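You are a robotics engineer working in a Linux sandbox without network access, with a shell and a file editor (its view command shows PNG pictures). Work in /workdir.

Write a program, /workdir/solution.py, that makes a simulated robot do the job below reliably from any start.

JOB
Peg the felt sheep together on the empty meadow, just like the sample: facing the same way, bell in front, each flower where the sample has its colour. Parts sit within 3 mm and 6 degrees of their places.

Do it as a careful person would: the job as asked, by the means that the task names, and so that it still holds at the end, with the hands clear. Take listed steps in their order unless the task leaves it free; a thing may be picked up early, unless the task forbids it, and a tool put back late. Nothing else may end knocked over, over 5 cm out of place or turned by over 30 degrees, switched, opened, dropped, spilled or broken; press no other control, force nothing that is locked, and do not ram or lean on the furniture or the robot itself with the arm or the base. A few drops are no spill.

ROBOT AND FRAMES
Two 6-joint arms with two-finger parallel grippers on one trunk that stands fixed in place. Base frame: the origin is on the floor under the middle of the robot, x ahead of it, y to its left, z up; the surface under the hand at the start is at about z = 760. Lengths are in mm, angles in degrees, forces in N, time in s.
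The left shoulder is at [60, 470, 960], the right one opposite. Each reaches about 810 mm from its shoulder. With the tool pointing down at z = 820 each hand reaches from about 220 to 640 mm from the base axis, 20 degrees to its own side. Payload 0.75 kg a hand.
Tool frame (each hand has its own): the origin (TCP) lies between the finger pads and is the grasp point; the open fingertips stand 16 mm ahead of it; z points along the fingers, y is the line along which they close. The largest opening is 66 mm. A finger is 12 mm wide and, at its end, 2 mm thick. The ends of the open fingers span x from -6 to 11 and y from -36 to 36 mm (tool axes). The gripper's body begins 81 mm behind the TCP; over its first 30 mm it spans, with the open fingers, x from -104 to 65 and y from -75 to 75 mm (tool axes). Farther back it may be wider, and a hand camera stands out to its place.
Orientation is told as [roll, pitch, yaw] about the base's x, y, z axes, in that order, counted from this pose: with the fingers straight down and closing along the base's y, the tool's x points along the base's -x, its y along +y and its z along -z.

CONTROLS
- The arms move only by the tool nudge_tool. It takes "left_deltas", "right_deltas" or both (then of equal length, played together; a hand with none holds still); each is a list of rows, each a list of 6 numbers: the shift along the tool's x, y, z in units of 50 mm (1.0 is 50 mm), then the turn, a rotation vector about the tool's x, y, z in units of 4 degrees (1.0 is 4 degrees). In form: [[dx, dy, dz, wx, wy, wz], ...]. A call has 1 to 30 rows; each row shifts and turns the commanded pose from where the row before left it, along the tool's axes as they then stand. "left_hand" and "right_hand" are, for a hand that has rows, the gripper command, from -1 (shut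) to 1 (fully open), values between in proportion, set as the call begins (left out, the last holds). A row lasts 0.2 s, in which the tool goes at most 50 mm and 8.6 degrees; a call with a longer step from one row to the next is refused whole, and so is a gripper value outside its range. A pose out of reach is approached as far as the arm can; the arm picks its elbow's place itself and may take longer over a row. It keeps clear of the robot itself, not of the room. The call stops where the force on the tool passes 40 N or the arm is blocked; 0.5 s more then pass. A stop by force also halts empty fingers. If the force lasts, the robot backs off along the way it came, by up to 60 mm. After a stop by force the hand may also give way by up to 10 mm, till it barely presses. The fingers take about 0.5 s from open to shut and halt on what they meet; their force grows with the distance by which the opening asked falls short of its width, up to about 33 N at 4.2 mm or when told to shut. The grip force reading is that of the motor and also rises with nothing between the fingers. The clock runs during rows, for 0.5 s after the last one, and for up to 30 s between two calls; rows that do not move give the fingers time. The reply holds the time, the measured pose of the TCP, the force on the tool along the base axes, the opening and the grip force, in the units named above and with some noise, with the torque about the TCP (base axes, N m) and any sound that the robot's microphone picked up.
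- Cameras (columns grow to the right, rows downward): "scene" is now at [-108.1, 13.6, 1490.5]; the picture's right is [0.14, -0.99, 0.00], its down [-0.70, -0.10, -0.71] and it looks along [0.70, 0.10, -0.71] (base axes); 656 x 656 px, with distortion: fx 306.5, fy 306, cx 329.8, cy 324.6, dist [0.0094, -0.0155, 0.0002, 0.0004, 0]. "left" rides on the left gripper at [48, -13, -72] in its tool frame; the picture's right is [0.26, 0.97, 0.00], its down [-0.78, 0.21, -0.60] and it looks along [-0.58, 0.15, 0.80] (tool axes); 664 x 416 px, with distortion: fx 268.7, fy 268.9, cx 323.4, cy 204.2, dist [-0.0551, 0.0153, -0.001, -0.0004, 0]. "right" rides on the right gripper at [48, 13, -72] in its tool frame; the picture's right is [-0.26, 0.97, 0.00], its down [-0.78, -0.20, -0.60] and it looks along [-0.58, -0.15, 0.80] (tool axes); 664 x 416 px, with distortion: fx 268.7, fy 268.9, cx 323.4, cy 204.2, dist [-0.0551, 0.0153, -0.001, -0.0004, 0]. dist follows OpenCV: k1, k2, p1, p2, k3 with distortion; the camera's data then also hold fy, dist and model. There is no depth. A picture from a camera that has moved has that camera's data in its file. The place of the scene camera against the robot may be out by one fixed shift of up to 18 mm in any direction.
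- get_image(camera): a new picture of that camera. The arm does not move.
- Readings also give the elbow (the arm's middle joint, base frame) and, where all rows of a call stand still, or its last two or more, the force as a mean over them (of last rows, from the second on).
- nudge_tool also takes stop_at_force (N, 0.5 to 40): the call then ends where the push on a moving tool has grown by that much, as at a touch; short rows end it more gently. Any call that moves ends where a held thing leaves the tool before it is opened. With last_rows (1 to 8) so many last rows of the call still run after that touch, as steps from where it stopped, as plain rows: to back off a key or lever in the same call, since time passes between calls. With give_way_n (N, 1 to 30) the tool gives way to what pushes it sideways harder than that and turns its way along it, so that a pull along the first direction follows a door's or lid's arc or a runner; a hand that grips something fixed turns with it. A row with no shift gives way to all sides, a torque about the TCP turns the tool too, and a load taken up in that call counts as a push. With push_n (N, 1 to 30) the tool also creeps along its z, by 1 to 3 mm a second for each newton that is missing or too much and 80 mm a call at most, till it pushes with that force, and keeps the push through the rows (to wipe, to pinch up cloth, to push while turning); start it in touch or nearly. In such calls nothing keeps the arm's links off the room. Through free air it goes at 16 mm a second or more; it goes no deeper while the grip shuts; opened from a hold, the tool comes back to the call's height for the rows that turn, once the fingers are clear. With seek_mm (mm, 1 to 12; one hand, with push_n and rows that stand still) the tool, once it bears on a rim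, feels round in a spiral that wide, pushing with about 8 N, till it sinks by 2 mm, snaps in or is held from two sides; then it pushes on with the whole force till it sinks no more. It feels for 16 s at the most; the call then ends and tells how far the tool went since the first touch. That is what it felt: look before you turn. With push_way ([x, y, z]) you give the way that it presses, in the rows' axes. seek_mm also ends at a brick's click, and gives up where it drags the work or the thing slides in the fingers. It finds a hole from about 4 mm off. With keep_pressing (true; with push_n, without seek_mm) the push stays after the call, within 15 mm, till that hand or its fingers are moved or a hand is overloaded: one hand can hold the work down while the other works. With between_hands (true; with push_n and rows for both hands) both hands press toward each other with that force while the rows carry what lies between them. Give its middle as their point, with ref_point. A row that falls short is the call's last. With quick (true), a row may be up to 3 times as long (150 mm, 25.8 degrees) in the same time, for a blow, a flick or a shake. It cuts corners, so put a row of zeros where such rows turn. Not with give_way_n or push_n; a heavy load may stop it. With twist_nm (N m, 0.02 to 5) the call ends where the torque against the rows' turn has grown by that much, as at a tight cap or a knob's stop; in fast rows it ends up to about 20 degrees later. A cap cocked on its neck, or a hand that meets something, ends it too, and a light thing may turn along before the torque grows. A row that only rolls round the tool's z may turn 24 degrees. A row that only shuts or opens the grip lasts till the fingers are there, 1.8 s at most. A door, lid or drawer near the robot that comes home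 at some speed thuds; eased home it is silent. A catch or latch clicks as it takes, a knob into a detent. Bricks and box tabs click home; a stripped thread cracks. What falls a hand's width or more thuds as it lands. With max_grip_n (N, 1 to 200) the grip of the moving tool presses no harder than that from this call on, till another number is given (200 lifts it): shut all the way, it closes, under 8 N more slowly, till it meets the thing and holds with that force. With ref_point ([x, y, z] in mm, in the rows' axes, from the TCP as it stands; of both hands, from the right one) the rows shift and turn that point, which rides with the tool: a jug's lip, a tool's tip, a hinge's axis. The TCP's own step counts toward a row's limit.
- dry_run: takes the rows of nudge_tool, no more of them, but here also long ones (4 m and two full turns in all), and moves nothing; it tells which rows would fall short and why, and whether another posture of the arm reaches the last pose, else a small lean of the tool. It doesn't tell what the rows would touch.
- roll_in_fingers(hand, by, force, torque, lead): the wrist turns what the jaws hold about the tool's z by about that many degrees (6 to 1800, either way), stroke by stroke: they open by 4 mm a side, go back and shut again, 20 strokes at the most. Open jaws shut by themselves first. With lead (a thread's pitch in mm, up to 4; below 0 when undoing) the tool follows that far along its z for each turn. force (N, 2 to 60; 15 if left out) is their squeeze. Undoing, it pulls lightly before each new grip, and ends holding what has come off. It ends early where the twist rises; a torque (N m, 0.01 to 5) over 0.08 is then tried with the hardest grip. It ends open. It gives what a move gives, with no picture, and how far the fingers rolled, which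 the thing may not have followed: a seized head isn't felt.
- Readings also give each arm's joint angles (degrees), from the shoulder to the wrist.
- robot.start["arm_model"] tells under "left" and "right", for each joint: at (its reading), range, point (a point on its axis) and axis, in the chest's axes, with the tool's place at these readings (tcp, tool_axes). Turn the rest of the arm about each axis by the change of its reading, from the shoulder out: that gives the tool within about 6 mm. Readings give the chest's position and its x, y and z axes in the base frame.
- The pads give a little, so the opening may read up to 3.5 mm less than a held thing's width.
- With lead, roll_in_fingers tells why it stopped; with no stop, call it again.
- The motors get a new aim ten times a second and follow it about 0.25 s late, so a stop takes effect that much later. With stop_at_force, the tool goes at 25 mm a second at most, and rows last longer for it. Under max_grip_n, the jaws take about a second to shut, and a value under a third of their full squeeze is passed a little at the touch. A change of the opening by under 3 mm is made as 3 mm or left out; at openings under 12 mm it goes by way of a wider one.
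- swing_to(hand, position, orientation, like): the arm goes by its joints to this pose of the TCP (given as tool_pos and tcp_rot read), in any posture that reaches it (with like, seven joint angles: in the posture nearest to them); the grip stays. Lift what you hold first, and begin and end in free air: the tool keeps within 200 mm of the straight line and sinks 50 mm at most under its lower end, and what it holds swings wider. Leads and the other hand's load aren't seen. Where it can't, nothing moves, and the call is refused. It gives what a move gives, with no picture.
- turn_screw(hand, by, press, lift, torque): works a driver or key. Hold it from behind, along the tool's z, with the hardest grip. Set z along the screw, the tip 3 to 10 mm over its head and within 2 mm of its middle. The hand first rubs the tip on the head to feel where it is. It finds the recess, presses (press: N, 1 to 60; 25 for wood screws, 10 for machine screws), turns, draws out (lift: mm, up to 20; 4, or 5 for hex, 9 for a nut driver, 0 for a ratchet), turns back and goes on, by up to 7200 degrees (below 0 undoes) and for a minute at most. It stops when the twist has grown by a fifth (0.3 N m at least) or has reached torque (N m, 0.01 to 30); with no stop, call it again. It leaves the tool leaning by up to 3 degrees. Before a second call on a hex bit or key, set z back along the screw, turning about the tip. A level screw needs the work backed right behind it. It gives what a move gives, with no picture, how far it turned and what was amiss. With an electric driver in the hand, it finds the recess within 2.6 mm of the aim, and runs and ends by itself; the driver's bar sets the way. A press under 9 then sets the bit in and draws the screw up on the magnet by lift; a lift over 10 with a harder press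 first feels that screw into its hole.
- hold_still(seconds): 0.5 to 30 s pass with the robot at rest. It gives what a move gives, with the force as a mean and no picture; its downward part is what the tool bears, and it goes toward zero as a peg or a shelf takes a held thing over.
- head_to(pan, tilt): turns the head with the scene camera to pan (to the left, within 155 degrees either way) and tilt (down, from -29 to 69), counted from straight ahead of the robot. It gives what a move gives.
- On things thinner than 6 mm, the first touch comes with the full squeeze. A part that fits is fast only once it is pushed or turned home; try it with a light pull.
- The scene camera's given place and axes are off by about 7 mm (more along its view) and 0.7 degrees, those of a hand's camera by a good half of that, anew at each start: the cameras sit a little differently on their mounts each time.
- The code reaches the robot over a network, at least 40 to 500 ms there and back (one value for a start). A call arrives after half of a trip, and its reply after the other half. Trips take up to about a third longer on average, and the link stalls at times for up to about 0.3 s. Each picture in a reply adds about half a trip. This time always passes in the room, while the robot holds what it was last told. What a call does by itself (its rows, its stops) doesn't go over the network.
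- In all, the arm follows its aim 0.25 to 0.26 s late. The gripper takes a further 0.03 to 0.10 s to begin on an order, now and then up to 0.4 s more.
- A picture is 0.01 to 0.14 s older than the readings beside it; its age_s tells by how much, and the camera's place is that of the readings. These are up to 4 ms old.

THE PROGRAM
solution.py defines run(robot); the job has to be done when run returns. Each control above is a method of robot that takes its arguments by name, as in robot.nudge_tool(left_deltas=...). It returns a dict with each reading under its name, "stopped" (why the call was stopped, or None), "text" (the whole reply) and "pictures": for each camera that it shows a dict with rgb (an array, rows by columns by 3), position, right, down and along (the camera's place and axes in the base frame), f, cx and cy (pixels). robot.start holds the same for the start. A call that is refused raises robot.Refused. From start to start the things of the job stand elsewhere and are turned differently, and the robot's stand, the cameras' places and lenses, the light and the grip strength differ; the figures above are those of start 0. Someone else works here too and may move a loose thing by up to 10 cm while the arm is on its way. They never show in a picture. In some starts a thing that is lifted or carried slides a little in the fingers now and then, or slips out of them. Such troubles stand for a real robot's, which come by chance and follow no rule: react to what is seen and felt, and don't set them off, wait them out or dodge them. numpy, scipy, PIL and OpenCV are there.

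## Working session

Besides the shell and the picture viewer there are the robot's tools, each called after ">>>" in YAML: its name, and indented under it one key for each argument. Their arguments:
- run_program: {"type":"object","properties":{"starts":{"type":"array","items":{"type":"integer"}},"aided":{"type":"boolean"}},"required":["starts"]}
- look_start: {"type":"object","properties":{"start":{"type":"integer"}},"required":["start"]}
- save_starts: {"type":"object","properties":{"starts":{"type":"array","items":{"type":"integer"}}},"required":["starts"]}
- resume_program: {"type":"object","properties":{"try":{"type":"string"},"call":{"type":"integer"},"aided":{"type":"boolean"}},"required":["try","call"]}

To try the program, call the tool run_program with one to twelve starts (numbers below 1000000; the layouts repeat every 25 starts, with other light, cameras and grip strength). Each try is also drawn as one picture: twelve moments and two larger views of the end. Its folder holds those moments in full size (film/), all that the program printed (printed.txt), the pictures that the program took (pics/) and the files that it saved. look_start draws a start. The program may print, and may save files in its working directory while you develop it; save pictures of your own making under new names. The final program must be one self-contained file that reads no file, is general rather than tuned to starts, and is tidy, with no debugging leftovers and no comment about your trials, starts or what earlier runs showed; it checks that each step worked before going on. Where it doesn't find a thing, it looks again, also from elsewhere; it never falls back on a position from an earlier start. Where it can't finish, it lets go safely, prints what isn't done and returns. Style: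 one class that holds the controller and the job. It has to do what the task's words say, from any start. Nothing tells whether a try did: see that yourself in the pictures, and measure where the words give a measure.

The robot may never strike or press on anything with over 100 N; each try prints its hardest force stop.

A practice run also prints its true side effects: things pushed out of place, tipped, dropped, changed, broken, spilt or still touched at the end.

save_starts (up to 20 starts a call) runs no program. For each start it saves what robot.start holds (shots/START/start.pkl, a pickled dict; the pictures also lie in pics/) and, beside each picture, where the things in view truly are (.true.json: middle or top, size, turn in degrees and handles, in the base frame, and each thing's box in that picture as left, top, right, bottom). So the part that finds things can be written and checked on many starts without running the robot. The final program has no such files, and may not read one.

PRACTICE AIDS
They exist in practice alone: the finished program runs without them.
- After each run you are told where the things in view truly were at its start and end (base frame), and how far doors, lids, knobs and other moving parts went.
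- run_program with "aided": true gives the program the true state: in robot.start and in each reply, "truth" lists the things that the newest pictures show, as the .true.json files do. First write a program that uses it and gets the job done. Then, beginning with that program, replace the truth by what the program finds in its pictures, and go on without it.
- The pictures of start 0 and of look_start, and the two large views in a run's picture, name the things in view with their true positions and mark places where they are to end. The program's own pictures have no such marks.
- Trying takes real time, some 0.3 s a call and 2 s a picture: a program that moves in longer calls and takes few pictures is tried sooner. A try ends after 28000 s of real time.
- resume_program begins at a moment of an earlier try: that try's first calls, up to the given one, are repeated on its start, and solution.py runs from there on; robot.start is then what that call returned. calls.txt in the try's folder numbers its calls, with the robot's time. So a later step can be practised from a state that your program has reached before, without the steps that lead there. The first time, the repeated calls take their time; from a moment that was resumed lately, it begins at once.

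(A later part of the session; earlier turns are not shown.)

```bash
cd /workdir && cat src/c_vision.py
```

```text
# ---------------------------------------------------------------- pictures

def given_camera(picture):
    pose = shift(*picture["position"])
    pose[:3, :3] = Rotation.from_matrix(np.c_[picture["right"], picture["down"], picture["along"]]).as_matrix()
    return pose


def tint_of(picture):
    """The gains that undo a camera's colour cast, from a picture that mostly shows the table."""
    view = make_view(picture, given_camera(picture))
    pixels = project(view, np.reshape(np.meshgrid(np.arange(250, 650, 10), np.arange(-300, 300, 10), TABLE), (3, -1)).T)
    colours = sample(picture["rgb"], pixels[None])[0] + 1.0
    colours = colours[in_picture(view, pixels) & (colours[:, 1] > 70)]
    return PLAIN_WOOD / np.median(colours / colours[:, 1:2], 0) if len(colours) > 100 else 1.0


def make_view(picture, pose, tint=1.0):
    """A picture with its camera's pose, colour-balanced on the table's wood."""
    rgb = cv2.GaussianBlur((picture["rgb"] * tint).astype(np.float32), (0, 0), 0.6)
    sample = rgb[::4, ::4].reshape(-1, 3)
    red, green, blue = sample.T + 1
    wood = (red > 70) & (red > 1.05 * green) & (red < 1.45 * green) & (green > 1.05 * blue) & (green < 1.5 * blue)
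    if wood.sum() > 200:
        bright = sample[wood][green[wood] >= np.percentile(green[wood], 40)]
        rgb *= WOOD_COLOUR / np.median(bright, 0)
    lens = np.array([[picture["f"], 0, picture["cx"]], [0, picture.get("fy", picture["f"]), picture["cy"]], [0, 0, 1]])
    return Record(rgb=rgb, pose=pose, lens=lens, dist=np.array(picture.get("dist", np.zeros(5)), float),
                  size=np.array(rgb.shape[1::-1]), maps={}, fingers=[])


def to_pixels(view, local):
    """Pixels of points given in the camera's axes; far outside for what the lens cannot see."""
    x, y = np.moveaxis(local[..., :2] / np.maximum(local[..., 2:], 1.0), -1, 0)
    k1, k2, p1, p2, k3 = view.dist
    r2 = np.minimum(x * x + y * y, 2.5)
    gain = 1 + r2 * (k1 + r2 * (k2 + r2 * k3))
    bent = np.stack([x * gain + 2 * p1 * x * y + p2 * (r2 + 2 * x * x),
                     y * gain + 2 * p2 * x * y + p1 * (r2 + 2 * y * y)], -1)
    return bent * view.lens[[0, 1], [0, 1]] + view.lens[:2, 2]


def project(view, points):
    return to_pixels(view, carry(inv(view.pose), points))


def rays(view, pixels):
    flat = cv2.undistortPointsIter(np.asarray(pixels, float).reshape(-1, 1, 2), view.lens, view.dist,
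                                   None, None, (3, 20, 1e-6)).reshape(-1, 2)
    ways = np.c_[flat, np.ones(len(flat))] @ view.pose[:3, :3].T
    return ways / norm(ways)[:, None]


def on_level(view, pixels, height):
    """Where the rays through these pixels meet a level plane."""
    ways, eye = rays(view, pixels), view.pose[:3, 3]
    return eye + ways * ((height - eye[2]) / np.minimum(ways[:, 2], -1e-3))[:, None]


def in_picture(view, pixels, margin=0.0):
    return np.all((pixels >= margin) & (pixels <= view.size - 1 - margin), -1)


def sample(image, pixels):
    pixels = pixels.astype(np.float32)
    return cv2.remap(image, pixels[..., 0], pixels[..., 1], cv2.INTER_LINEAR, borderMode=cv2.BORDER_REPLICATE)


def stuff_map(view, stuff):
    """How much each pixel looks like this stuff, from 0 to 255."""
    if stuff not in view.maps:
        red, green, blue = cv2.split(view.rgb)
        total = red + green + blue + 20
        colours = Record(light=(total - 20) / 3, warm=(red - blue) / total, rosy=(red - green) / total,
                         lime=(green - blue) / total)
        view.maps[stuff] = np.round(255 * LOOKS[stuff](colours)).astype(np.uint8)
    return view.maps[stuff]


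def likeness(view, stuff, pixels):
    """How much these pixels look like this stuff, from 0 to 1."""
    return sample(stuff_map(view, stuff), pixels) / np.float32(255)


def dark(light, zero, one):
    return ramp(np.log(light + 5), np.log(zero + 5), np.log(one + 5))


def darker_than_around(light, size):
    around = cv2.morphologyEx(light, cv2.MORPH_CLOSE, np.ones((size, size), np.uint8))
    return (light + 4) / (around + 4)


PLAIN_WOOD, WOOD_COLOUR = np.array([1.19, 1.0, 0.82]), np.array([200.0, 160.0, 130.0], np.float32)
LOOKS = {
    "finger": lambda c: dark(c.light, 150, 45),
    "black": lambda c: dark(c.light, 170, 35) * ramp(np.hypot(c.rosy - 0.04, c.lime - 0.03), 0.16, 0.05),
    "wool": lambda c: ramp(c.light, 50, 130) * ramp(np.abs(c.warm - 0.02), 0.15, 0.04) * ramp(np.abs(c.rosy - 0.02), 0.11, 0.05),
    "white": lambda c: dark(c.light, 50, 150) * ramp(np.hypot(c.rosy - 0.03, c.lime - 0.03), 0.13, 0.04),
    "grass": lambda c: ramp(c.rosy, 0.0, -0.1) * ramp(c.lime, 0.05, 0.12) * ramp(c.light, 30, 60),
    "not grass": lambda c: 1 - LOOKS["grass"](c),
    "red": lambda c: ramp(c.rosy, 0.16, 0.3) * ramp(np.abs(c.lime), 0.13, 0.08),
    "gold": lambda c: ramp(c.lime, 0.1, 0.19) * ramp(c.rosy, -0.02, 0.03),
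    "peg": lambda c: ramp(c.lime, 0.05, 0.105) * ramp(c.rosy, 0.02, 0.06) * ramp(c.light, 20, 40),
    "skin": lambda c: ramp(c.rosy - 1.5 * c.lime, 0.02, 0.09) * ramp(c.light, 60, 110) * ramp(c.rosy, 0.26, 0.2) * ramp(c.warm, 0.0, 0.04),
    "pit": lambda c: ramp(darker_than_around(c.light, 25), 0.85, 0.35),
    "stem": lambda c: dark(c.light, 130, 35) * ramp(c.rosy, 0.03, -0.04) * ramp(c.lime, 0.0, 0.06),
    "yellow": lambda c: ramp(c.lime, 0.14, 0.26) * ramp(c.rosy, 0.19, 0.13) * ramp(c.rosy, -0.06, -0.02),
    "orange": lambda c: ramp(c.lime, 0.09, 0.14) * ramp(c.rosy, 0.16, 0.23),
    "pink": lambda c: ramp(c.lime, 0.01, -0.05) * ramp(c.rosy, 0.1, 0.17),
    "blue": lambda c: ramp(c.warm, -0.04, -0.17) * ramp(c.light, 30, 55),
}


# ---------------------------------------------------------------- fitting shapes to pictures

LEVEL_DOUBT, USUAL_DOUBT, FALLEN_DOUBT = (5, 5, 0.01, 0.01, 0.01, 8), (5, 5, 1.5, 2, 2, 12), (5, 5, 4, 12, 12, 12)
FOCUS_WIDTH = 20.0


def hit_depths(eye, ways, pose, piece):
    """How far each ray goes before it enters a convex piece; infinite where it misses."""
    eye, ways = carry(inv(pose), eye), ways @ pose[:3, :3]
    depths = np.full(len(ways), np.inf)
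    ahead = ways @ (piece.centre - eye)
    near = np.flatnonzero(np.sum((piece.centre - eye) ** 2) - ahead ** 2 < piece.radius ** 2)
    if len(near):
        slope = ways[near] @ piece.planes[:, :3].T
        cross = -(piece.planes[:, :3] @ eye + piece.planes[:, 3]) / np.where(np.abs(slope) < 1e-9, 1e-9, slope)
        enter = np.where(slope < 0, cross, 0.0).max(1)
        leave = np.where(slope >= 0, cross, np.inf).min(1)
        depths[near] = np.where(enter < leave, enter, np.inf)
    return depths


def hidden(eye, points, scene):
    """Which of these points something in the scene hides from the eye."""
    depth = norm(points - eye)
    ways = (points - eye) / depth[:, None]
    result = np.zeros(len(points), bool)
    for thing in scene:
        for piece in thing.shape:
            if piece.solid:
                result |= hit_depths(eye, ways, thing.pose, piece) < depth - 1.5
    return result


def outline(view, thing, scene, spacing=2.5):
    """Points on the outlines of a thing's pieces which nothing in the scene hides."""
    eye = view.pose[:3, 3]
    found = []
    for index, piece in enumerate(thing.shape):
        points = carry(thing.pose, piece.points)
        local = carry(inv(view.pose), points)
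        if piece.stuff is None or local[:, 2].min() < 15:
            continue
        if piece.facing is not None and angle_between(thing.pose[:3, :3] @ piece.facing, eye - points[0]) > 76:
            continue
        pixels = to_pixels(view, local)
        ring = cv2.convexHull(pixels.astype(np.float32), returnPoints=False)[:, 0]
        side = np.roll(pixels[ring], -1, 0) - pixels[ring]
        ends = np.cumsum(norm(side))
        count = int(np.clip(ends[-1] / spacing, 10, 120))
        at = (np.arange(count) + 0.5) * ends[-1] / count
        k = np.searchsorted(ends, at)
        share = ((ends[k] - at) / norm(side)[k])[:, None]
        normals = side[k, ::-1] * [1, -1] / norm(side)[k, None]
        width = np.ptp(pixels[ring] @ normals.T, axis=0)
        found.append(np.c_[points[ring[k]] * share + points[np.roll(ring, -1)[k]] * (1 - share),
                           normals, width, np.full(count, index)])
    found = np.concatenate(found + [np.zeros((0, 7))])
    pixels = project(view, found[:, :3])
    keep = in_picture(view, pixels, 4) & (found[:, 2] > thing.floor)
    found, pixels = found[keep], pixels[keep]
    points, normals, owner = found[:, :3], found[:, 3:5], found[:, 6].astype(int)
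    stuff = np.array([piece.stuff or "" for piece in thing.shape])[owner]
    keep = np.ones(len(points), bool)
    if len(points):
        ways = rays(view, np.r_[pixels - normals, pixels + 2 * normals])
        depth = np.tile(norm(points - eye), 2)
        behind, beyond = np.full(len(points), np.inf), np.full(len(points), "", object)
        for other in scene:
            for index, piece in enumerate(other.shape):
                if piece.solid:
                    hits = hit_depths(eye, ways, other.pose, piece)
                    if other is thing:
                        hits[np.tile(owner == index, 2)] = np.inf
                        hits[np.tile([p.facing is not None and p.on == index for p in thing.shape], 1)[
                            np.tile(owner, 2)]] = np.inf
                    keep &= ~np.any((hits < depth - 1.5).reshape(2, -1), 0)
                    closer = hits[len(points):] < behind
                    behind[closer], beyond[closer] = hits[len(points):][closer], piece.like
        keep &= beyond != stuff
    return Record(points=points[keep], pixels=pixels[keep], normals=normals[keep], width=found[keep, 5],
                  owner=owner[keep], stuff=stuff[keep])


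def find_edges(view, line, search):
    """For each outline point: how far out the picture's edge lies, and how clear it is.

    Wool takes on the colour of what is round it, so any change of colour may be its edge."""
    steps = np.arange(-search - 4, search + 4.01, 0.5)
    spots = line.pixels[:, None] + steps[None, :, None] * line.normals[:, None]
    alike = np.zeros(spots.shape[:2])
    for stuff in set(line.stuff):
        alike[line.stuff == stuff] = likeness(view, stuff, spots[line.stuff == stuff])
    colours, at = sample(view.rgb, spots), np.arange(8, len(steps) - 8)
    clear, contrast = (sum(values[:, at - k] - values[:, at + k] for k in range(1, 6)) / 5 for values in (alike, colours))
    woolly = line.stuff == "wool"
    clear[woolly] = np.maximum(clear[woolly], 0.3 * ramp(norm(contrast[woolly]), 15, 80))
    best = np.argmax(clear * (1 - 0.4 * (steps[at] / search) ** 2), 1)
    rows = np.arange(len(best))
    colours = colours[rows[:, None], at[best, None] + np.arange(-5, 6)]
    inner, outer = colours[:, :2].mean(1), colours[:, -2:].mean(1)
    inside = np.einsum("nkc,nc->nk", colours - outer[:, None], inner - outer) / (
        np.sum((inner - outer) ** 2, 1)[:, None] + 1)
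    offset = steps[at[best]] + 0.5 * np.clip(inside, -0.1, 1.1).sum(1) - 2.75
    return offset, ramp(clear[rows, best], 0.08, 0.3) * ramp(norm(inner - outer), 8, 25)


def motion_rows(view, line, frame):
    """How far the outline points move outward in the picture per mm and degree of this frame."""
    local = carry(inv(view.pose), line.points)
    pull = np.c_[line.normals, -np.sum(line.normals * local[:, :2], 1) / local[:, 2]]
    pull = pull * (view.lens[0, 0] / local[:, 2:]) @ view.pose[:3, :3].T @ frame[:3, :3]
    return np.c_[pull, np.radians(np.cross(carry(inv(frame), line.points), pull))]


def fit(views, things, others=(), searches=(8, 4, 2.5, 2), rig=None, focus=None):
    """Move the things, each within its doubt, till their outlines lie on the pictures' edges.

    A rig moves the views too: it has a doubt for each of its numbers, and gives the views' poses from them.
    With a focus, outlines count the less, the farther from that point they are.
    Each thing is left with its count of outline points and its match: the share of them that was found."""
    doubts = np.concatenate([thing.doubt for thing in things] + ([rig.doubt] if rig else []))
    begin = [thing.pose for thing in things]
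    pivots = [thing.pose @ thing.pivot for thing in things]
    state, own = np.zeros(len(doubts)), 6 * len(things)
    if rig:
        nudged = [rig.poses(0.01 * step) for step in np.eye(len(rig.doubt))]
        levers = [np.array([untwist(inv(pose) @ moved[v]) for moved in nudged]).T / 0.01
                  for v, pose in enumerate(rig.poses(state[own:]))]
    for search in searches:
        rows, notes = [np.zeros((0, len(state)))], [np.zeros((0, 4))]
        for v, view in enumerate(views):
            scene = list(things) + list(others) + list(view.fingers)
            for t, thing in enumerate(things):
                line = outline(view, thing, scene)
                if len(line.points):
                    block = np.zeros((len(line.points), len(state)))
                    block[:, 6 * t:6 * t + 6] = motion_rows(view, line, pivots[t] @ twist(state[6 * t:6 * t + 6]))
                    if rig:
                        block[:, own:] = -motion_rows(view, line, view.pose) @ levers[v]
                    nearness = ramp(norm(line.points - view.pose[:3, 3]), 160, 70)
                    trust = np.array([piece.trust for piece in thing.shape])[line.owner] ** (1 + nearness)
                    if focus is not None:
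                        trust /= 1 + (norm(line.points - focus) / FOCUS_WIDTH) ** 2
                    rows.append(block)
                    notes.append(np.stack([*find_edges(view, line, search), trust, np.full(len(block), t)], 1))
        rows = np.concatenate(rows)
        offsets, clear, trust, owners = np.concatenate(notes).T
        step = np.zeros(len(state))
        for slack in np.geomspace(search, max(search / 4, 0.7), 5):
            weight = clear * trust / (1 + ((offsets - rows @ step) / slack) ** 2 * np.minimum(trust, 1)) ** 2
            normal = rows.T @ (rows * weight[:, None]) + np.diag(doubts ** -2.0)
            step = np.linalg.solve(normal, rows.T @ (weight * offsets) - state / doubts ** 2)
        state += step
        for t, thing in enumerate(things):
            thing.pose = pivots[t] @ twist(state[6 * t:6 * t + 6]) @ inv(pivots[t]) @ begin[t]
        if rig:
            rig.state = state[own:]
            for view, pose in zip(views, rig.poses(rig.state)):
                view.pose = pose
    found = np.minimum(2 * clear, 1) * (np.abs(offsets - rows @ step) * np.sqrt(np.minimum(trust, 1)) < 1.3)
    for t, thing in enumerate(things):
        thing.count = int(np.sum(owners == t))
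        thing.match = float(found[owners == t].sum() / max(thing.count, 1))


def loose_rig(views, centre, doubt):
    """A rig in which each view but the first may shift, and turn about a centre."""
    begin = [view.pose for view in views]
    return Record(doubt=np.tile(doubt, len(views) - 1), poses=lambda state: begin[:1] + [
        shift(*centre) @ twist(six) @ shift(*-centre) @ pose for six, pose in zip(state.reshape(-1, 6), begin[1:])])


def track(views, shape, pose, centre, scene):
    """The shape fitted, with its own views, from this pose or, if that matches poorly, from beside it."""
    tries = []
    for step in np.r_[np.zeros((1, 3)), ring(9, count=6)]:
        thing = place(shape, shift(*step) @ pose, (4, 4, 3, 1, 1, 2))
        thing.pivot, thing.views = shift(*carry(inv(pose), centre)), [Record(**vars(view)) for view in views]
        fit(thing.views, [thing], scene, (14, 8, 4), loose_rig(thing.views, centre, (3, 3, 3, 0.4, 0.4, 0.4)))
        tries.append(thing)
        if tries[0].match > 0.7:
            break
    return max(tries, key=lambda thing: thing.match + 0.1 * (thing is tries[0]))


def slide(view, thing, scene, reach):
    """The shift in the picture, up to reach pixels, that best puts a thing's outline on its edges, and its score."""
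    line = outline(view, thing, scene)
    if len(line.points) < 8:
        return np.zeros(2), 0.0
    steps = np.arange(-reach, reach + 0.1, 1.0 if reach < 12 else 1.5)
    shifts = np.stack(np.meshgrid(steps, steps), -1).reshape(-1, 2)
    weight = np.sqrt([thing.shape[index].trust for index in line.owner])
    across = line.normals * np.clip(line.width / 3, 0.8, 1.8)[:, None]
    score = np.zeros(len(shifts))
    for stuff in set(line.stuff):
        mine = line.stuff == stuff
        inner, outer = (likeness(view, stuff, (line.pixels + way * across)[mine] + shifts[:, None]) for way in (-1, 1))
        score += (inner - outer) @ weight[mine] / (weight.sum() + 10)
    best = np.argmax(score * (1 - 0.25 * (norm(shifts) / reach) ** 2))
    return shifts[best], score[best]


def search(view, thing, poses, reach, scene=()):
    """Try a thing at these poses, each slid level by up to reach mm; the slid poses with their scores."""
    tried = []
    for pose in poses:
        trial = place(thing.shape, pose, floor=thing.floor)
        middle = (pose @ thing.pivot)[:3, 3]
        pixels = reach * view.lens[0, 0] / norm(middle - view.pose[:3, 3])
        step, score = slide(view, trial, [trial, *scene, *view.fingers], np.clip(pixels, 2, 40))
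        moved = on_level(view, project(view, [middle]) + step, middle[2])[0] - middle
        tried.append(Record(pose=shift(*moved) @ pose, score=score))
    return tried


def green_patches(view):
    """Rough poses of the green patches that may be a meadow, the most like an empty one first."""
    mask = cv2.morphologyEx((stuff_map(view, "grass") > 100).astype(np.uint8), cv2.MORPH_CLOSE, np.ones((3, 3)))
    count, labels = cv2.connectedComponents(mask)
    patches = []
    for label in range(1, count):
        pixels = np.argwhere(labels == label)[:, ::-1]
        if len(pixels) > 40:
            spots = on_level(view, pixels, TABLE + MEADOW_TOP)[:, :2]
            squares, axes = np.linalg.eigh(np.cov(spots.T))
            fill = min(len(pixels) / (cv2.contourArea(cv2.convexHull(pixels)) + 1), 1)
            middle = spots.mean(0)
            if 120 < middle[0] < 900 and abs(middle[1]) < 600:
                patches.append(Record(pose=shift(*middle, TABLE) @ turn("z", heading(axes[:, 1])),
                                      misfit=norm(2 * np.sqrt(np.abs(squares)) - [52, 70]) + 60 * (1 - fill)))
    return sorted(patches, key=lambda patch: patch.misfit)


def unblocked(view):
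    """A map of the pixels that the robot does not cover."""
    if "unblocked" not in view.maps:
        grid = np.stack(np.meshgrid(np.arange(4, view.size[0], 8), np.arange(4, view.size[1], 8)), -1)
        ways, eye = rays(view, grid), view.pose[:3, 3]
        free = ~hidden(eye, eye + 900 * ways, view.fingers).reshape(grid.shape[:2])
        view.maps["unblocked"] = cv2.resize(cv2.erode(free.astype(np.uint8), np.ones((3, 3))), tuple(view.size))
    return view.maps["unblocked"]


def sight(view, points):
    """How well a view shows these points: the more, the nearer they are; zero where it does not."""
    pixels = project(view, points)
    free = sample(unblocked(view), pixels.reshape(-1, pixels.shape[-2], 2)).reshape(pixels.shape[:-1])
    return free * in_picture(view, pixels, 3) * np.minimum(300 / norm(points - view.pose[:3, 3]), 2) ** 2


def vote(views, stuff, points):
    """How well the views agree that this stuff is at each of these points."""
    votes, weights = 0.0, 0.15
    for view in views:
        weight = sight(view, points)
        votes = votes + weight * np.sqrt(likeness(view, stuff, project(view, points)))
        weights = weights + weight
    return (votes / weights) ** 2


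def spots_of(views, stuff, height, radius, credit=lambda spots: 1, step=2.5):
    """Places on a level where the views agree on a blob of this stuff, the clearest first."""
    grid = np.stack(np.broadcast_arrays(np.arange(140, 880, step)[:, None], np.arange(-450, 450, step), height), -1)
    votes = vote(views, stuff, grid)
    blobs = ndimage.gaussian_filter(votes, 0.65 * radius / step) - ndimage.gaussian_filter(votes, 1.8 * radius / step)
    peaks = (blobs == ndimage.maximum_filter(blobs, int(2 * radius / step) | 1)) & (blobs > 0.03)
    return grid[peaks][np.argsort(-blobs[peaks] * credit(grid[peaks]) ** 4)]


def best_views(views, point, scene, count=5):
    """The views that show the place round a point best."""
    points = point + np.r_[np.zeros((1, 3)), ring(18, count=4)]
    worth = [np.mean(sight(view, points) * (1 - 0.9 * hidden(view.pose[:3, 3], points, scene))) for view in views]
    return [views[k] for k in np.argsort(worth)[::-1][:count] if worth[k] > 0.12]


def rate(views, thing, scene):
    """How well a fitted thing explains the pictures, from 0 to 1."""
    contrast = [slide(view, thing, [thing, *scene, *view.fingers], 1)[1] for view in views]
    return float(np.sqrt(thing.match * max(np.mean(contrast), 0)))


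def recognise(views, shape, poses, scene, floor=-np.inf, doubt=USUAL_DOUBT, reach=8):
    """The shape fitted from the likeliest of these poses, with its rating."""
    tries = []
    if views:
        tried = [search(view, place(shape, None, floor=floor), poses, reach, scene) for view in views[:3]]
        for trials in sorted(zip(*tried), key=lambda trials: -sum(trial.score for trial in trials))[:3]:
            thing = place(shape, max(trials, key=lambda trial: trial.score).pose, doubt, floor)
            fit(views, [thing], scene, (7, 4, 2.5, 2))
            thing.rating = rate(views, thing, scene)
            tries.append(thing)
    return max(tries, key=lambda thing: thing.rating, default=Record(rating=0.0))
```

```bash
cd /workdir && cat src/b_shapes.py
```

```text
# ---------------------------------------------------------------- shapes
# A shape is a list of convex pieces. A piece with a facing is a mark or a hole's mouth on another.

class Thing(Record):
    """A record that is equal to itself alone."""
    __eq__, __ne__, __hash__ = object.__eq__, object.__ne__, object.__hash__


def piece(points, stuff, facing=None, on=0, trust=1.0, like=None):
    points = np.array(points, float)
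    centre = (points.min(0) + points.max(0)) / 2
    solid = facing is None
    return Record(points=points, stuff=stuff, like=like or stuff, on=on, trust=trust, solid=solid, cloud=None,
                  facing=None if solid else np.array(facing, float), centre=centre,
                  radius=norm(points - centre).max(),
                  planes=np.unique(ConvexHull(points).equations.round(4), axis=0) if solid else None)


def ring(a, b=None, z=0.0, x=0.0, y=0.0, count=20):
    angle = np.linspace(0, 2 * np.pi, count, endpoint=False)
    grow = 2 / (1 + np.cos(np.pi / count))
    return np.c_[x + grow * a * np.cos(angle), y + grow * (b or a) * np.sin(angle), np.full(count, z)]


def turned(*profile, x=0.0, y=0.0):
    """Points of a round body from (height, radius) pairs."""
    return np.concatenate([ring(radius, z=z, x=x, y=y) for z, radius in profile])


def squared(*profile, x=0.0, y=0.0):
    """Points of a four-sided body from (height, half length, half width) triples."""
    return np.array([(x + i * a, y + j * b, z) for z, a, b in profile for i in (-1, 1) for j in (-1, 1)])


def ovoid(radii, centre=(0, 0, 0), power=2.0, count=140):
    k = np.arange(count) + 0.5
    z = 1 - 2 * k / count
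    ways = np.c_[np.sqrt(1 - z * z) * np.cos(2.39996 * k), np.sqrt(1 - z * z) * np.sin(2.39996 * k), z]
    ways /= np.sum(np.abs(ways) ** power, 1)[:, None] ** (1 / power)
    return ways * (1 + 1.7 / count) * radii + centre


def place(shape, pose, doubt=(3, 3, 3, 3, 3, 3), floor=-np.inf):
    """A shape at a pose that may be out by the doubt, in the axes of its pivot; what lies below the floor is hidden."""
    return Thing(shape=shape, pose=pose, doubt=np.array(doubt, float), pivot=shift(*shape[0].centre), floor=floor)


def squashed(shape, middle, axis, factor):
    """A shape pressed flatter along an axis."""
    return [piece(old.points + np.outer((old.points - middle) @ axis, axis) * (factor - 1),
                  old.stuff, old.facing, old.on, old.trust, old.like) for old in shape]


def cloud(thing):
    """Points spread over a thing's surface, in the base frame."""
    solids = [piece for piece in thing.shape if piece.solid]
    for piece in solids:
        if piece.cloud is None:
            gap = np.clip(piece.radius / 12, 3, 9)
            patches = []
            for corners in piece.points[ConvexHull(piece.points).simplices]:
                steps = int(norm(corners - np.roll(corners, 1, 0)).max() / gap * 1.5) + 1
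                i, j = np.triu_indices(steps + 1)
                patches.append(np.c_[i, j - i, steps - j] @ corners / steps)
            points = np.concatenate(patches)
            piece.cloud = points[np.unique(np.round(points / gap), axis=0, return_index=True)[1]]
    return carry(thing.pose, np.concatenate([piece.cloud for piece in solids]))


def clearance(shape, pose, points, enough=40.0):
    """Least distance between a shape at this pose and the points; below zero where they overlap."""
    local = carry(inv(pose), points)
    least = enough
    for piece in shape:
        if piece.solid:
            near = local[np.sum((local - piece.centre) ** 2, 1) < (piece.radius + max(least, 0)) ** 2]
            if len(near):
                beyond = (near @ piece.planes[:, :3].T + piece.planes[:, 3]).max(1)
                least = min(least, np.maximum(beyond, norm(near - piece.centre) - piece.radius).min())
    return least


def lowest(shape, poses):
    return (poses[..., 2, :3] @ np.concatenate([piece.points for piece in shape]).T).min(-1) + poses[..., 2, 3]


@functools.lru_cache(None)
def gripper(opening):
    """The gripper about the point between its fingers; the first four pieces are the fingers."""
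    tip = [(x, y, FINGERTIP) for x in (-5, 5) for y in (0, 1.7)]
    middle = [(-16.3, 3, -16), (13.8, 3, -16), (-14, 15.5, -16), (11.4, 15.3, -16)]
    root = [(x, y, z) for x, z in ((-33, -52), (-27, -82), (25, -50), (27, -82)) for y in (9, 31)]
    fingers = [piece((np.array(points) + [0, opening / 2, 0]) * [1, side, 1], stuff, like="finger")
               for side in (1, -1) for points, stuff in ((tip + middle, "finger"), (middle + root, None))]
    return fingers + GRIPPER_BODY


FINGERTIP = 16.0
GRIPPER_BODY = [piece(points, None, like="finger") for points in (
    squared((-81, 33, 76), (-112, 40, 76), x=-3),
    squared((-112, 30, 28), (-220, 34, 34), x=-3),
    squared((-62, 14, 24), (-98, 20, 24), x=48),
    squared((-106, 12, 24), (-125, 38, 24), (-162, 38, 24), x=-70) + np.repeat([[-25, 0, 0], [0, 0, 0]], [4, 8], 0))]
FOREARM = [piece(turned((-330, 42), (30, 42)), None, like="finger")]
UP, DOWN = (0, 0, 1), (0, 0, -1)
LEG_HOLES = [(8 + i * 19, 14 + j * 11) for i in (-1, 1) for j in (-1, 1)]
FLOWER_HOLES = [(-54, -12), (-24, -35), (14, -38), (48, -25)]
MEADOW_TOP = 20.0
MEADOW = [
    piece(np.r_[ring(68.6, 51, z=MEADOW_TOP, count=40), ring(70.1, 52.5, z=17.9, count=40)], "grass", trust=0.2),
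    piece(np.r_[ring(75, 57, count=30), ring(75, 57, z=16, count=30)], None, like="bark")
] + [piece(ring(radius, z=MEADOW_TOP, x=x, y=y), "not grass", UP)
     for holes, radius in ((LEG_HOLES, 6.0), (FLOWER_HOLES, 3.45)) for x, y in holes]


def mark(stuff, centre, azimuth, rise, points, on=0, trust=1.0):
    """A flat mark on a piece, looking toward this azimuth and this high above the level."""
    frame = shift(*centre) @ turn("z", azimuth) @ turn("y", 90 - rise)
    return piece(carry(frame, points), stuff, frame[:3, 2], on, trust)


def on_skull(points):
    """These points, lifted or lowered onto the top of the head."""
    inside = 1 - np.sum(((points[:, :2] - SKULL_CENTRE[:2]) / SKULL_RADII[:2]) ** 2, 1)
    return np.c_[points[:, :2], SKULL_CENTRE[2] + SKULL_RADII[2] * np.sqrt(inside)]


def flower(colour):
    petal = ovoid((4.2, 4.7, 4.2), (7.5, 0, 37.4), count=50)
    return [piece(turned((0, 2.4), (0.8, 2.9), (36, 2.9)), "stem")] + [
        piece(carry(turn("z", angle), petal), colour, trust=0.4) for angle in range(0, 360, 60)
    ] + [piece(ovoid((5, 5, 4.5), (0, 0, 38.5), count=50), None, like=colour)]


NECK, TAIL = -27.6, 32.5
SKULL_CENTRE, SKULL_RADII = np.array([3.9, 0, 15.9]), np.array([24.3, 18.2, 19.1])
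CROWN, EAR_SLOT = -2.0, (12.9, 9.6)
LEG = [piece(turned((0, 3.8), (2.6, 5.5), (53.4, 5.5), (56, 3.8)), "black")]
BODY, STANDING_BODY = ([
    piece(ovoid((44.1, 27.6, 22.2), (0, 0, 21.2), 3.9, 200), "wool", trust=0.15),
    piece(squared((46, 4.4, 4.4), (69.6, 4.4, 4.4), (70.5, 3.8, 3.8), x=NECK), "peg", trust=peg_trust),
    piece(turned((40, 14), (46, 14), x=NECK), None, like="wool"),
    mark("pit", (TAIL, 0, 42.5), 0, 78, ring(3.3, count=12))] for peg_trust in (0.25, 1.0))
COLLAR = [
    piece(turned((0, 14), (1, 15), (7.7, 15), (8.7, 14)), "red", trust=0.5),
    piece(ovoid((4, 4, 4), (-18.6, 0, 4.5), count=80), "gold"),
    piece(squared((8.7, 4.7, 4.7)), "pit", UP)]
HEAD = [
    piece(np.maximum(ovoid(SKULL_RADII, SKULL_CENTRE), [-99, -99, 0]), "black", trust=0.4),
    piece(np.r_[ovoid((5.5, 9.8, 10.3), (-21.7, 0, 10.2)), ovoid((12.4, 14.4, 12.9), (-8.7, 0, 13.9))],
          "black", trust=0.4),
    piece(on_skull(ring(3.3, x=CROWN, count=12)), "pit", (-0.2, 0, 1)),
    mark("skin", (-26.9, 0, 13.8), 180, 20, ring(4.4, count=12), on=1)
] + [piece(on_skull(squared((0, 4.2, 2.5), x=EAR_SLOT[0], y=side * EAR_SLOT[1])), "pit", (0.1, 0.6 * side, 0.8))
     for side in (1, -1)
     ] + [mark("white", (-10.4, 12.1 * side, 23.2), 123 * side, 24, ring(4.6, count=12)) for side in (1, -1)]
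EAR = [
    piece(carry(shift(0, 11.8, 14.3) @ turn("x", -3.3), ovoid((7.8, 14.6, 5.0), power=2.2)), "black", trust=0.6),
    piece(squared((0, 3.3, 1.4), (1.3, 3.9, 2.0), (14, 3.9, 2.0)), "black"),
    mark("skin", (0, 14.7, 18.3), 90, 86.7, ring(9.4, 4.1, count=16))]
TUFT = [
    piece(ovoid((9.7, 9.7, 9.2), (0, 0, 19.7)), "wool", trust=0.2),
    piece(turned((0, 2.4), (0.8, 2.9), (14, 2.9)), "peg")]
COLOURS = ("yellow", "pink", "blue", "orange")
SHAPES = dict(leg=LEG, body=BODY, collar=COLLAR, head=HEAD, ear=EAR, tuft=TUFT,
              **{colour: flower(colour) for colour in COLOURS})
SIGN = [piece(squared((0, 45, 18.3), (36, 45, 0.5)), "wool", trust=0.5)]
RACK_TOP, RACK_FLOOR = 14.0, 4.0
RACK_WIDE_HOLES = [(x, y) for x in (0, 38) for y in (-20, 20)]
RACK_FLOWER_HOLES = [(x, y) for x in (117, 159) for y in (-20, 20)]
RACK_NARROW_HOLES = [(75, -20), (75, 20)] + RACK_FLOWER_HOLES
RACK = [piece(squared((0, 114, 40), (RACK_TOP, 114, 40), x=60), None, like="rack")] + [
    piece(ring(radius, z=RACK_TOP, x=x, y=y), "pit", UP)
    for holes, radius in ((RACK_WIDE_HOLES, 6.0), (RACK_NARROW_HOLES, 3.45)) for x, y in holes]
RACKED = ("leg",) + COLOURS
PEGGED = RACKED + ("tuft",)
FLAT = ("ear", "collar")


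def new_kind(stuffs, middle, radius, period, squeeze, fallen, usual=((0, 0),), tipping=()):
    """A kind of part.

    It shows as a blob of one of the stuffs, looks the same after a turn by the period about its axis (0: any turn) and is
    gripped with a force. The tilts are pairs of pitch and roll: in which it may lie after a fall, in which it usually
    rests, and from which it tips over when it is let go."""
    return Record(stuffs=stuffs.split(), middle=middle, radius=radius, period=period, squeeze=squeeze,
                  fallen=list(fallen), usual=list(usual), tipping=list(tipping))


KINDS = dict(
    body=new_kind("wool", (0, 0, 21), 28, 360, 20, [(0, 90), (0, -90), (90, 0), (-90, 0), (-155, 0)]),
    **{colour: new_kind(colour, (0, 0, 37), 10, 60, 11, [(0, 78), (180, 0)]) for colour in COLOURS},
    collar=new_kind("red", (0, 0, 5), 14, 360, 8, [(0, 90)]),
    head=new_kind("black", (0, 0, 15), 18, 360, 15,
                  [(0, 90), (0, -90), (0, 180), (-20, 0), (0, 45), (0, -45), (0, 135), (0, -135)]),
    leg=new_kind("black", (0, 0, 32), 6, 0, 20, [(90, 0)]),
    ear=new_kind("skin black", (0, 10, 13), 9, 360, 9, [(73, 0), (-73, 0), (180, 0)],
                 usual=[(12.6, -28.4), (-12.6, -28.4)], tipping=[(0, -65), (0, -80), (0, 20)]),
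    tuft=new_kind("wool", (0, 0, 19.7), 9, 0, 6, [(70, 0)]))


def resting(kind, tilts, spot, level, step=20):
    """Poses in which a part of this kind may rest on a level with its main blob over a spot."""
    info, poses = KINDS[kind], []
    for pitch, roll in tilts:
        period = info.period if (pitch, roll) in ((0, 0), (180, 0)) else 360
        for yaw in np.arange(0, max(period, 1), step):
            pose = turn("z", yaw) @ turn("x", roll) @ turn("y", pitch)
            poses.append(shift(*(spot[:2] - carry(pose, info.middle)[:2]), level - lowest(SHAPES[kind], pose)) @ pose)
    return poses


def merged(things, frame):
    """One shape, in this frame, made of several things; what lies below their floors is cut off."""
    shape = []
    for thing in things:
        first = len(shape)
        for old in thing.shape:
            points = carry(thing.pose, old.points)
            if old.solid and points[:, 2].max() > thing.floor + 1:
                points[:, 2] = np.maximum(points[:, 2], thing.floor - 2)
            facing = None if old.solid else frame[:3, :3].T @ thing.pose[:3, :3] @ old.facing
            shape.append(piece(carry(inv(frame), points), old.stuff, facing, old.on + first, old.trust, old.like))
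    return shape


def move_with(things, pose):
    """Let the first of these things go to this pose, and the others with it."""
    motion = pose @ inv(things[0].pose)
    for thing in things:
        thing.pose = motion @ thing.pose


def new_seat(kind, base, offset, depth, peck=3.5, tip=(0, 0, 0)):
    """A place for a part: its pose on a base, how deep it goes, how deep it is tried, and where its peg or hole is."""
    return Thing(kind=kind, base=base, offset=offset, depth=depth, peck=peck, tip=np.array(tip, float), part=None, tries=0)


def sheep_seats(ground, colours, facing):
    """The seats of all parts on the seat that holds the meadow, in stages; within a stage the order is free."""
    body = new_seat("body", ground, shift(*np.mean(LEG_HOLES, 0), 50.7) @ turn("z", facing), 12, 5)
    head = new_seat("head", body, shift(NECK - 10, 0, 54.5), 16, 4, (10, 0, 0))
    return [[*(new_seat("leg", ground, shift(*hole, 6), 14) for hole in LEG_HOLES),
             *(new_seat(colour, ground, shift(*hole, 6), 14) for colour, hole in zip(colours, FLOWER_HOLES))],
            [body], [new_seat("tuft", body, shift(TAIL, 0, 32), 10.5)],
            [new_seat("collar", body, shift(NECK, 0, 45.5), 25, 5)], [head],
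            [new_seat("ear", head, shift(EAR_SLOT[0], side * EAR_SLOT[1], 22.7) @ turn("z", 90 - 90 * side), 8)
             for side in (1, -1)],
            [new_seat("tuft", head, shift(CROWN, 0, 22), 12)]]


def seat_pose(seat):
    """Where a seat's part belongs, going by the nearest part below it that is there."""
    return (seat.base.part.pose if seat.base.part else seat_pose(seat.base)) @ seat.offset


def stand_in(seat):
    return place(SHAPES[seat.kind], seat_pose(seat))


def symmetries(kind):
    """The turns about its axis after which a part looks the same."""
    return turn("z", np.arange(0, 360, KINDS[kind].period or 15))


def settled(seat, pose):
    """The pose right in a seat that is nearest to this one."""
    poses = seat_pose(seat) @ symmetries(seat.kind)
    return poses[np.argmax(np.sum(poses[:, :3, :3] * pose[:3, :3], (1, 2)))]


def mouth(seat, height=0.0):
    """The place where a part's peg or hole first meets its seat, or this high above it."""
    return carry(seat_pose(seat), seat.tip + [0, 0, seat.depth + height])


def seat_floor(seat):
    """The height below which a seated part is hidden."""
    return seat_pose(seat)[2, 3] + seat.depth + 2 if seat.kind in PEGGED + ("ear",) else -np.inf


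def seat_error(seat, pose):
    """How far, in mm and in degrees, a part at this pose is from its seat; its height tells most."""
    error = inv(seat_pose(seat)) @ pose
    keyed = KINDS[seat.kind].period == 360
    middle = np.array(KINDS[seat.kind].middle) * (0.5 if seat.kind in COLOURS else 1)
    return (norm((carry(error, middle) - middle) * [0.55, 0.55, 1]),
            norm(untwist(error)[3:]) if keyed else angle_between(error[:3, 2], UP))


def sits_well(seat, pose, leeway=1.0):
    """Whether a part at this pose is in its seat, as far as pictures tell; an ear has play in its slot."""
    distance, angle = seat_error(seat, pose)
    most_distance, most_angle = (4.5, 13) if seat.kind == "ear" else (3.5, 9)
    return distance < most_distance * leeway and angle < most_angle * leeway


def grasps_at(point, azimuths, width, cost, pads, leans=range(0, 180, 5), frame=np.eye(4)):
    """Grasps with a point between the pads, for a tool that leans toward these azimuths of a frame.

    The pads give places of the point on them, the best first: how far from their tips and how far below their middle."""
    return [(shift(*point) @ frame @ pointing(azimuth, lean) @ shift(-rise, 0, bite - FINGERTIP) @ turn("z", spin),
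             point, width, cost + 0.3 * rank)
            for azimuth, lean, (rank, (bite, rise)), spin in itertools.product(azimuths, leans, enumerate(pads), (0, 180))]


def ear_grasps():
    """An ear is taken by its width, length or thickness, in its own axes or in those of the table on which it lies.

    Fingers that do not close along one of its own axes may roll it over."""
    pads, leans = np.array([(6, 0), (4.5, 1), (3.5, 2.5), (3, 0)]), np.r_[0:40:5, 40:55:2.5, 55:70:5]
    rows = []
    for span, up in ((range(0, 115, 5), 1), (range(115, 180, 5), -1)):
        rows += (grasps_at((0, 11, 14.4), (90, 270), 15.6, 0, pads * [1, up], span)
                 + grasps_at((0, 11, 14.4), (77, 103, 257, 283), 16.3, 1.0, pads[:3] * [1, up], span)
                 + grasps_at((0, 11.8, 14.3), (0, 180), 29, 1.5, pads[1:] * [1, up], span))
    for side in (90, -90):
        rows += grasps_at((0, 15, 14.1), (270,), 9.9, 1.0, ((5, 0),), range(-20, 60, 5), turn("y", side))
    for pitch, roll in KINDS["ear"].usual:
        level = turn("y", -pitch) @ turn("x", -roll)
        rows += grasps_at((0, 11, 14.4), (90, 270), 15.6, 5.0, pads[:2], leans, level)
        rows += grasps_at((0, 12, 7.8), np.add.outer([0, 180], np.sign(pitch) * np.array([-18, -10, -2, 6, 12])).ravel(),
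                          31.3, 2.5, ((2.5, 3.5),), leans, level)
    return rows


def askew(point, width, bite, tilts, azimuths=(0,)):
    """Grasps from all round for a fallen part, whose line of closing is tilted out of the part's own level."""
    return sum((grasps_at(point, (0, 180), width, 2.5, ((bite, 0),), range(0, 180, 10), turn("z", azimuth) @ turn("x", tilt))
                for azimuth in azimuths for tilt in tilts), [])


def grasp_set(rows):
    """Poses of the tool on a part, with the points between the pads, the widths and the costs.

    A grasp costs more if it has the hand's camera right over the part, which then hides its seat."""
    pose, point, width, cost = map(np.array, zip(*rows))
    over = ramp(angle_between(carry(pose, [(45, 0, -72)])[:, 0], np.array(UP)), 28, 15)
    return Record(pose=pose, point=point, width=width, cost=cost + 0.6 * over)


ALL_ROUND, RIM_PADS = range(0, 360, 15), ((3, 0), (3, 3))
GRASPS = dict.fromkeys(COLOURS, grasp_set(
    grasps_at((0, 0, 37.4), range(0, 360, 60), 22, 0, ((9, 0), (5, 0)))
    + grasps_at((0, 0, 37.4), range(30, 360, 60), 23.4, 0.5, ((9, 0), (5, 0)))
    + askew((0, 0, 37.4), 21.2, 6, (20, -20), (0, 60, 120))
    + [row for frame in turn("z", np.arange(0, 360, 60)) for row in grasps_at(
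        carry(frame, (7.5, 0, 37.4)), (0,), 8.4, 4.0, ((2.5, 0),), range(-50, 60, 10), frame @ turn("y", 90) @ turn("z", 90))]))
GRASPS.update(
    leg=grasp_set(grasps_at((0, 0, 47), ALL_ROUND, 11, 0, ((11, 0), (6, 0), (3.5, 0))) + askew((0, 0, 28), 56, 3.5, (90,))),
    body=grasp_set(sum((grasps_at((x, 0, 24), (0, 180), 55, abs(x) / 30, ((14, 0),)) for x in (0, -10, 10)), [])
                   + askew((10, 0, 21), 44, 10, (90,))),
    collar=grasp_set(grasps_at((0, 0, 4.4), [a for a in ALL_ROUND if abs(a % 180 - 90) > 35], 30, 0, RIM_PADS)
                     + grasps_at((0, 0, 4.4), (60, 120, 240, 300), 30, 1.0, RIM_PADS)
                     + grasps_at((-3.8, 0, 4.4), (90, 270), 37.6, 1.5, RIM_PADS)),
    head=grasp_set(grasps_at((4, 0, 17), (0, 180), 36, 0, ((11, 0), (6, 0)))
                   + grasps_at((4, 0, 17), (12, -12, 168, 192), 36.5, 0.6, ((11, 0), (6, 0)))
                   + grasps_at((0.5, 0, 13), (90, 270), 55, 1.0, ((8, 0),))
                   + askew((4, 0, 17), 36, 8, (30, 60, 90, 120, 150))),
    ear=grasp_set(ear_grasps()),
    tuft=grasp_set(grasps_at((0, 0, 19.7), ALL_ROUND, 19.4, 0, ((6.5, 0), (4, 0)))
                   + askew((0, 0, 19.7), 19.2, 4, (30, -30), range(0, 180, 30)) + askew((0, 0, 14.5), 29, 4, (90,))))


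# ---------------------------------------------------------------- room for the gripper

CELL, MARGINS = 0.5, (0.5, 1.5, 3.0, 5.5, 10.0, 15.0)
HOP = 2.5


def relief(things):
    """Maps of how high these things stand, each grown by one of the margins."""
    solids = [(carry(thing.pose, piece.points)[:, :2], piece.planes @ inv(thing.pose))
              for thing in things for piece in thing.shape if piece.solid]
    corners = np.concatenate([points for points, _ in solids])
    origin = corners.min(0) - 20
    heights = np.zeros(((corners.max(0) + 20 - origin) / CELL).astype(int), np.float32)
    for points, planes in solids:
        window = tuple(slice(int(span.min()), int(span.max()) + 1) for span in (points - origin).T / CELL)
        slope = np.where(np.abs(planes[:, 2]) < 1e-6, 1e-6, planes[:, 2])
        levels = -((origin + CELL * (np.stack(np.mgrid[window], -1) + 0.5)) @ planes[:, :2].T + planes[:, 3]) / slope
        top, bottom = levels[..., slope > 0].min(-1), levels[..., slope < 0].max(-1)
        heights[window] = np.maximum(heights[window], top * (top > bottom))
    maps = [heights]
    for step in np.diff(MARGINS, prepend=0):
        disc = cv2.getStructuringElement(cv2.MORPH_ELLIPSE, (round(2 * step / CELL) + 1,) * 2)
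        maps.append(cv2.dilate(maps[-1], disc) + np.float32(step))
    return Record(origin=origin, maps=np.stack(maps[1:], -1))


def headroom(land, points):
    """For each margin, how far a set of points could sink before it comes that near to the things of a relief."""
    size, points = land.maps.shape, np.moveaxis(points, -2, 0).astype(np.float32)
    rows, columns = (np.clip(((points[..., k] - land.origin[k]) / CELL).astype(int), 0, size[k] - 1) for k in (0, 1))
    return (points[..., 2:] - land.maps.reshape(-1, size[2]).take(rows * size[1] + columns, 0)).min(0)


def thinned(shape, gap):
    points = cloud(place(shape, np.eye(4)))
    return points[np.unique(np.round(points / gap), axis=0, return_index=True)[1]]


FINGER_POINTS = np.r_[np.linspace((-5, 0, FINGERTIP), (5, 0, FINGERTIP), 5),
                      np.linspace((-5, 1.7, FINGERTIP), (5, 1.7, FINGERTIP), 5),
                      [point for point in thinned(gripper(0)[:1], 3) if point[2] > 5],
                      [point for point in thinned(gripper(0)[:1], 6) if point[2] <= 5], thinned(gripper(0)[1:2], 14)]
BODY_POINTS = thinned(GRIPPER_BODY, 18)
OUTER_POINTS = np.concatenate([piece.points for piece in gripper(FULL_OPEN)])
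BASE_EDGE, BASE_MARGIN = (150.0, 800.0), 42.0


def base_gap(poses):
    """How much farther the gripper is from the robot's base than the robot demands."""
    near = poses[..., 0, 3] < 380
    gap = np.full(near.shape, 99.0)
    gap[near] = norm(np.maximum(carry(poses[near], OUTER_POINTS)[..., ::2] - BASE_EDGE, 0)).min(-1) - BASE_MARGIN
    return gap


def finger_points(poses, openings):
    points = FINGER_POINTS + np.multiply.outer(openings, [[0, 0.5, 0]])
    return carry(poses, np.concatenate([points, points * [1, -1, 1]], -2))


def withdrawn(poses, distance):
    """The tool raised by a distance, in the plane of its pads."""
    up = np.array(UP) - poses[..., :3, 1] * poses[..., 2:3, 1]
    moved = poses.copy()
    moved[..., :3, 3] += distance * up / norm(up)[..., None]
    return moved


def room_cost(land, poses, widths, play, spare=0.0):
    """What it costs that things are near the gripper as it holds these widths and opens by the play.

    It may stay higher by up to the spare; how much higher it has to stay is given too."""
    opened = np.minimum(widths + play, FULL_OPEN)
    points = np.concatenate([finger_points(poses, widths - 2), finger_points(poses, opened),
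                             finger_points(withdrawn(poses, 14), opened)], -2)
    fingers, body = headroom(land, points)[..., :4], headroom(land, carry(poses, BODY_POINTS))[..., 3:]
    short = -np.minimum(np.minimum(fingers[..., 0], body[..., 0]), np.minimum(points[..., 2].min(-1) - TABLE - 0.4, 0))
    near = -np.concatenate([fingers[..., 1:], body[..., 1:]], -1) - short[..., None]
    cost = np.clip(near / np.diff(MARGINS), 0, 1) @ [0.8, 0.5, 0.2, 1.0, 0.4] + 2.5 * short / max(spare, 1)
    return np.where(short <= spare, cost, np.inf), short


def hop_cost(seat):
    """What it costs to put a part down on its way; the more, the more often that has been done for this seat."""
    return HOP + max(seat.tries - 2, 0)


def best_way(part, costs, detours=None):
    """The hand and the grasp that cost least."""
    hand, k = np.unravel_index(np.argmin(costs), costs.shape)
    grasps = GRASPS[part.kind]
    return Record(part=part, hand=HANDS[hand], pose=grasps.pose[k], point=grasps.point[k], width=grasps.width[k],
                  cost=costs[hand, k], detours=detours)
```

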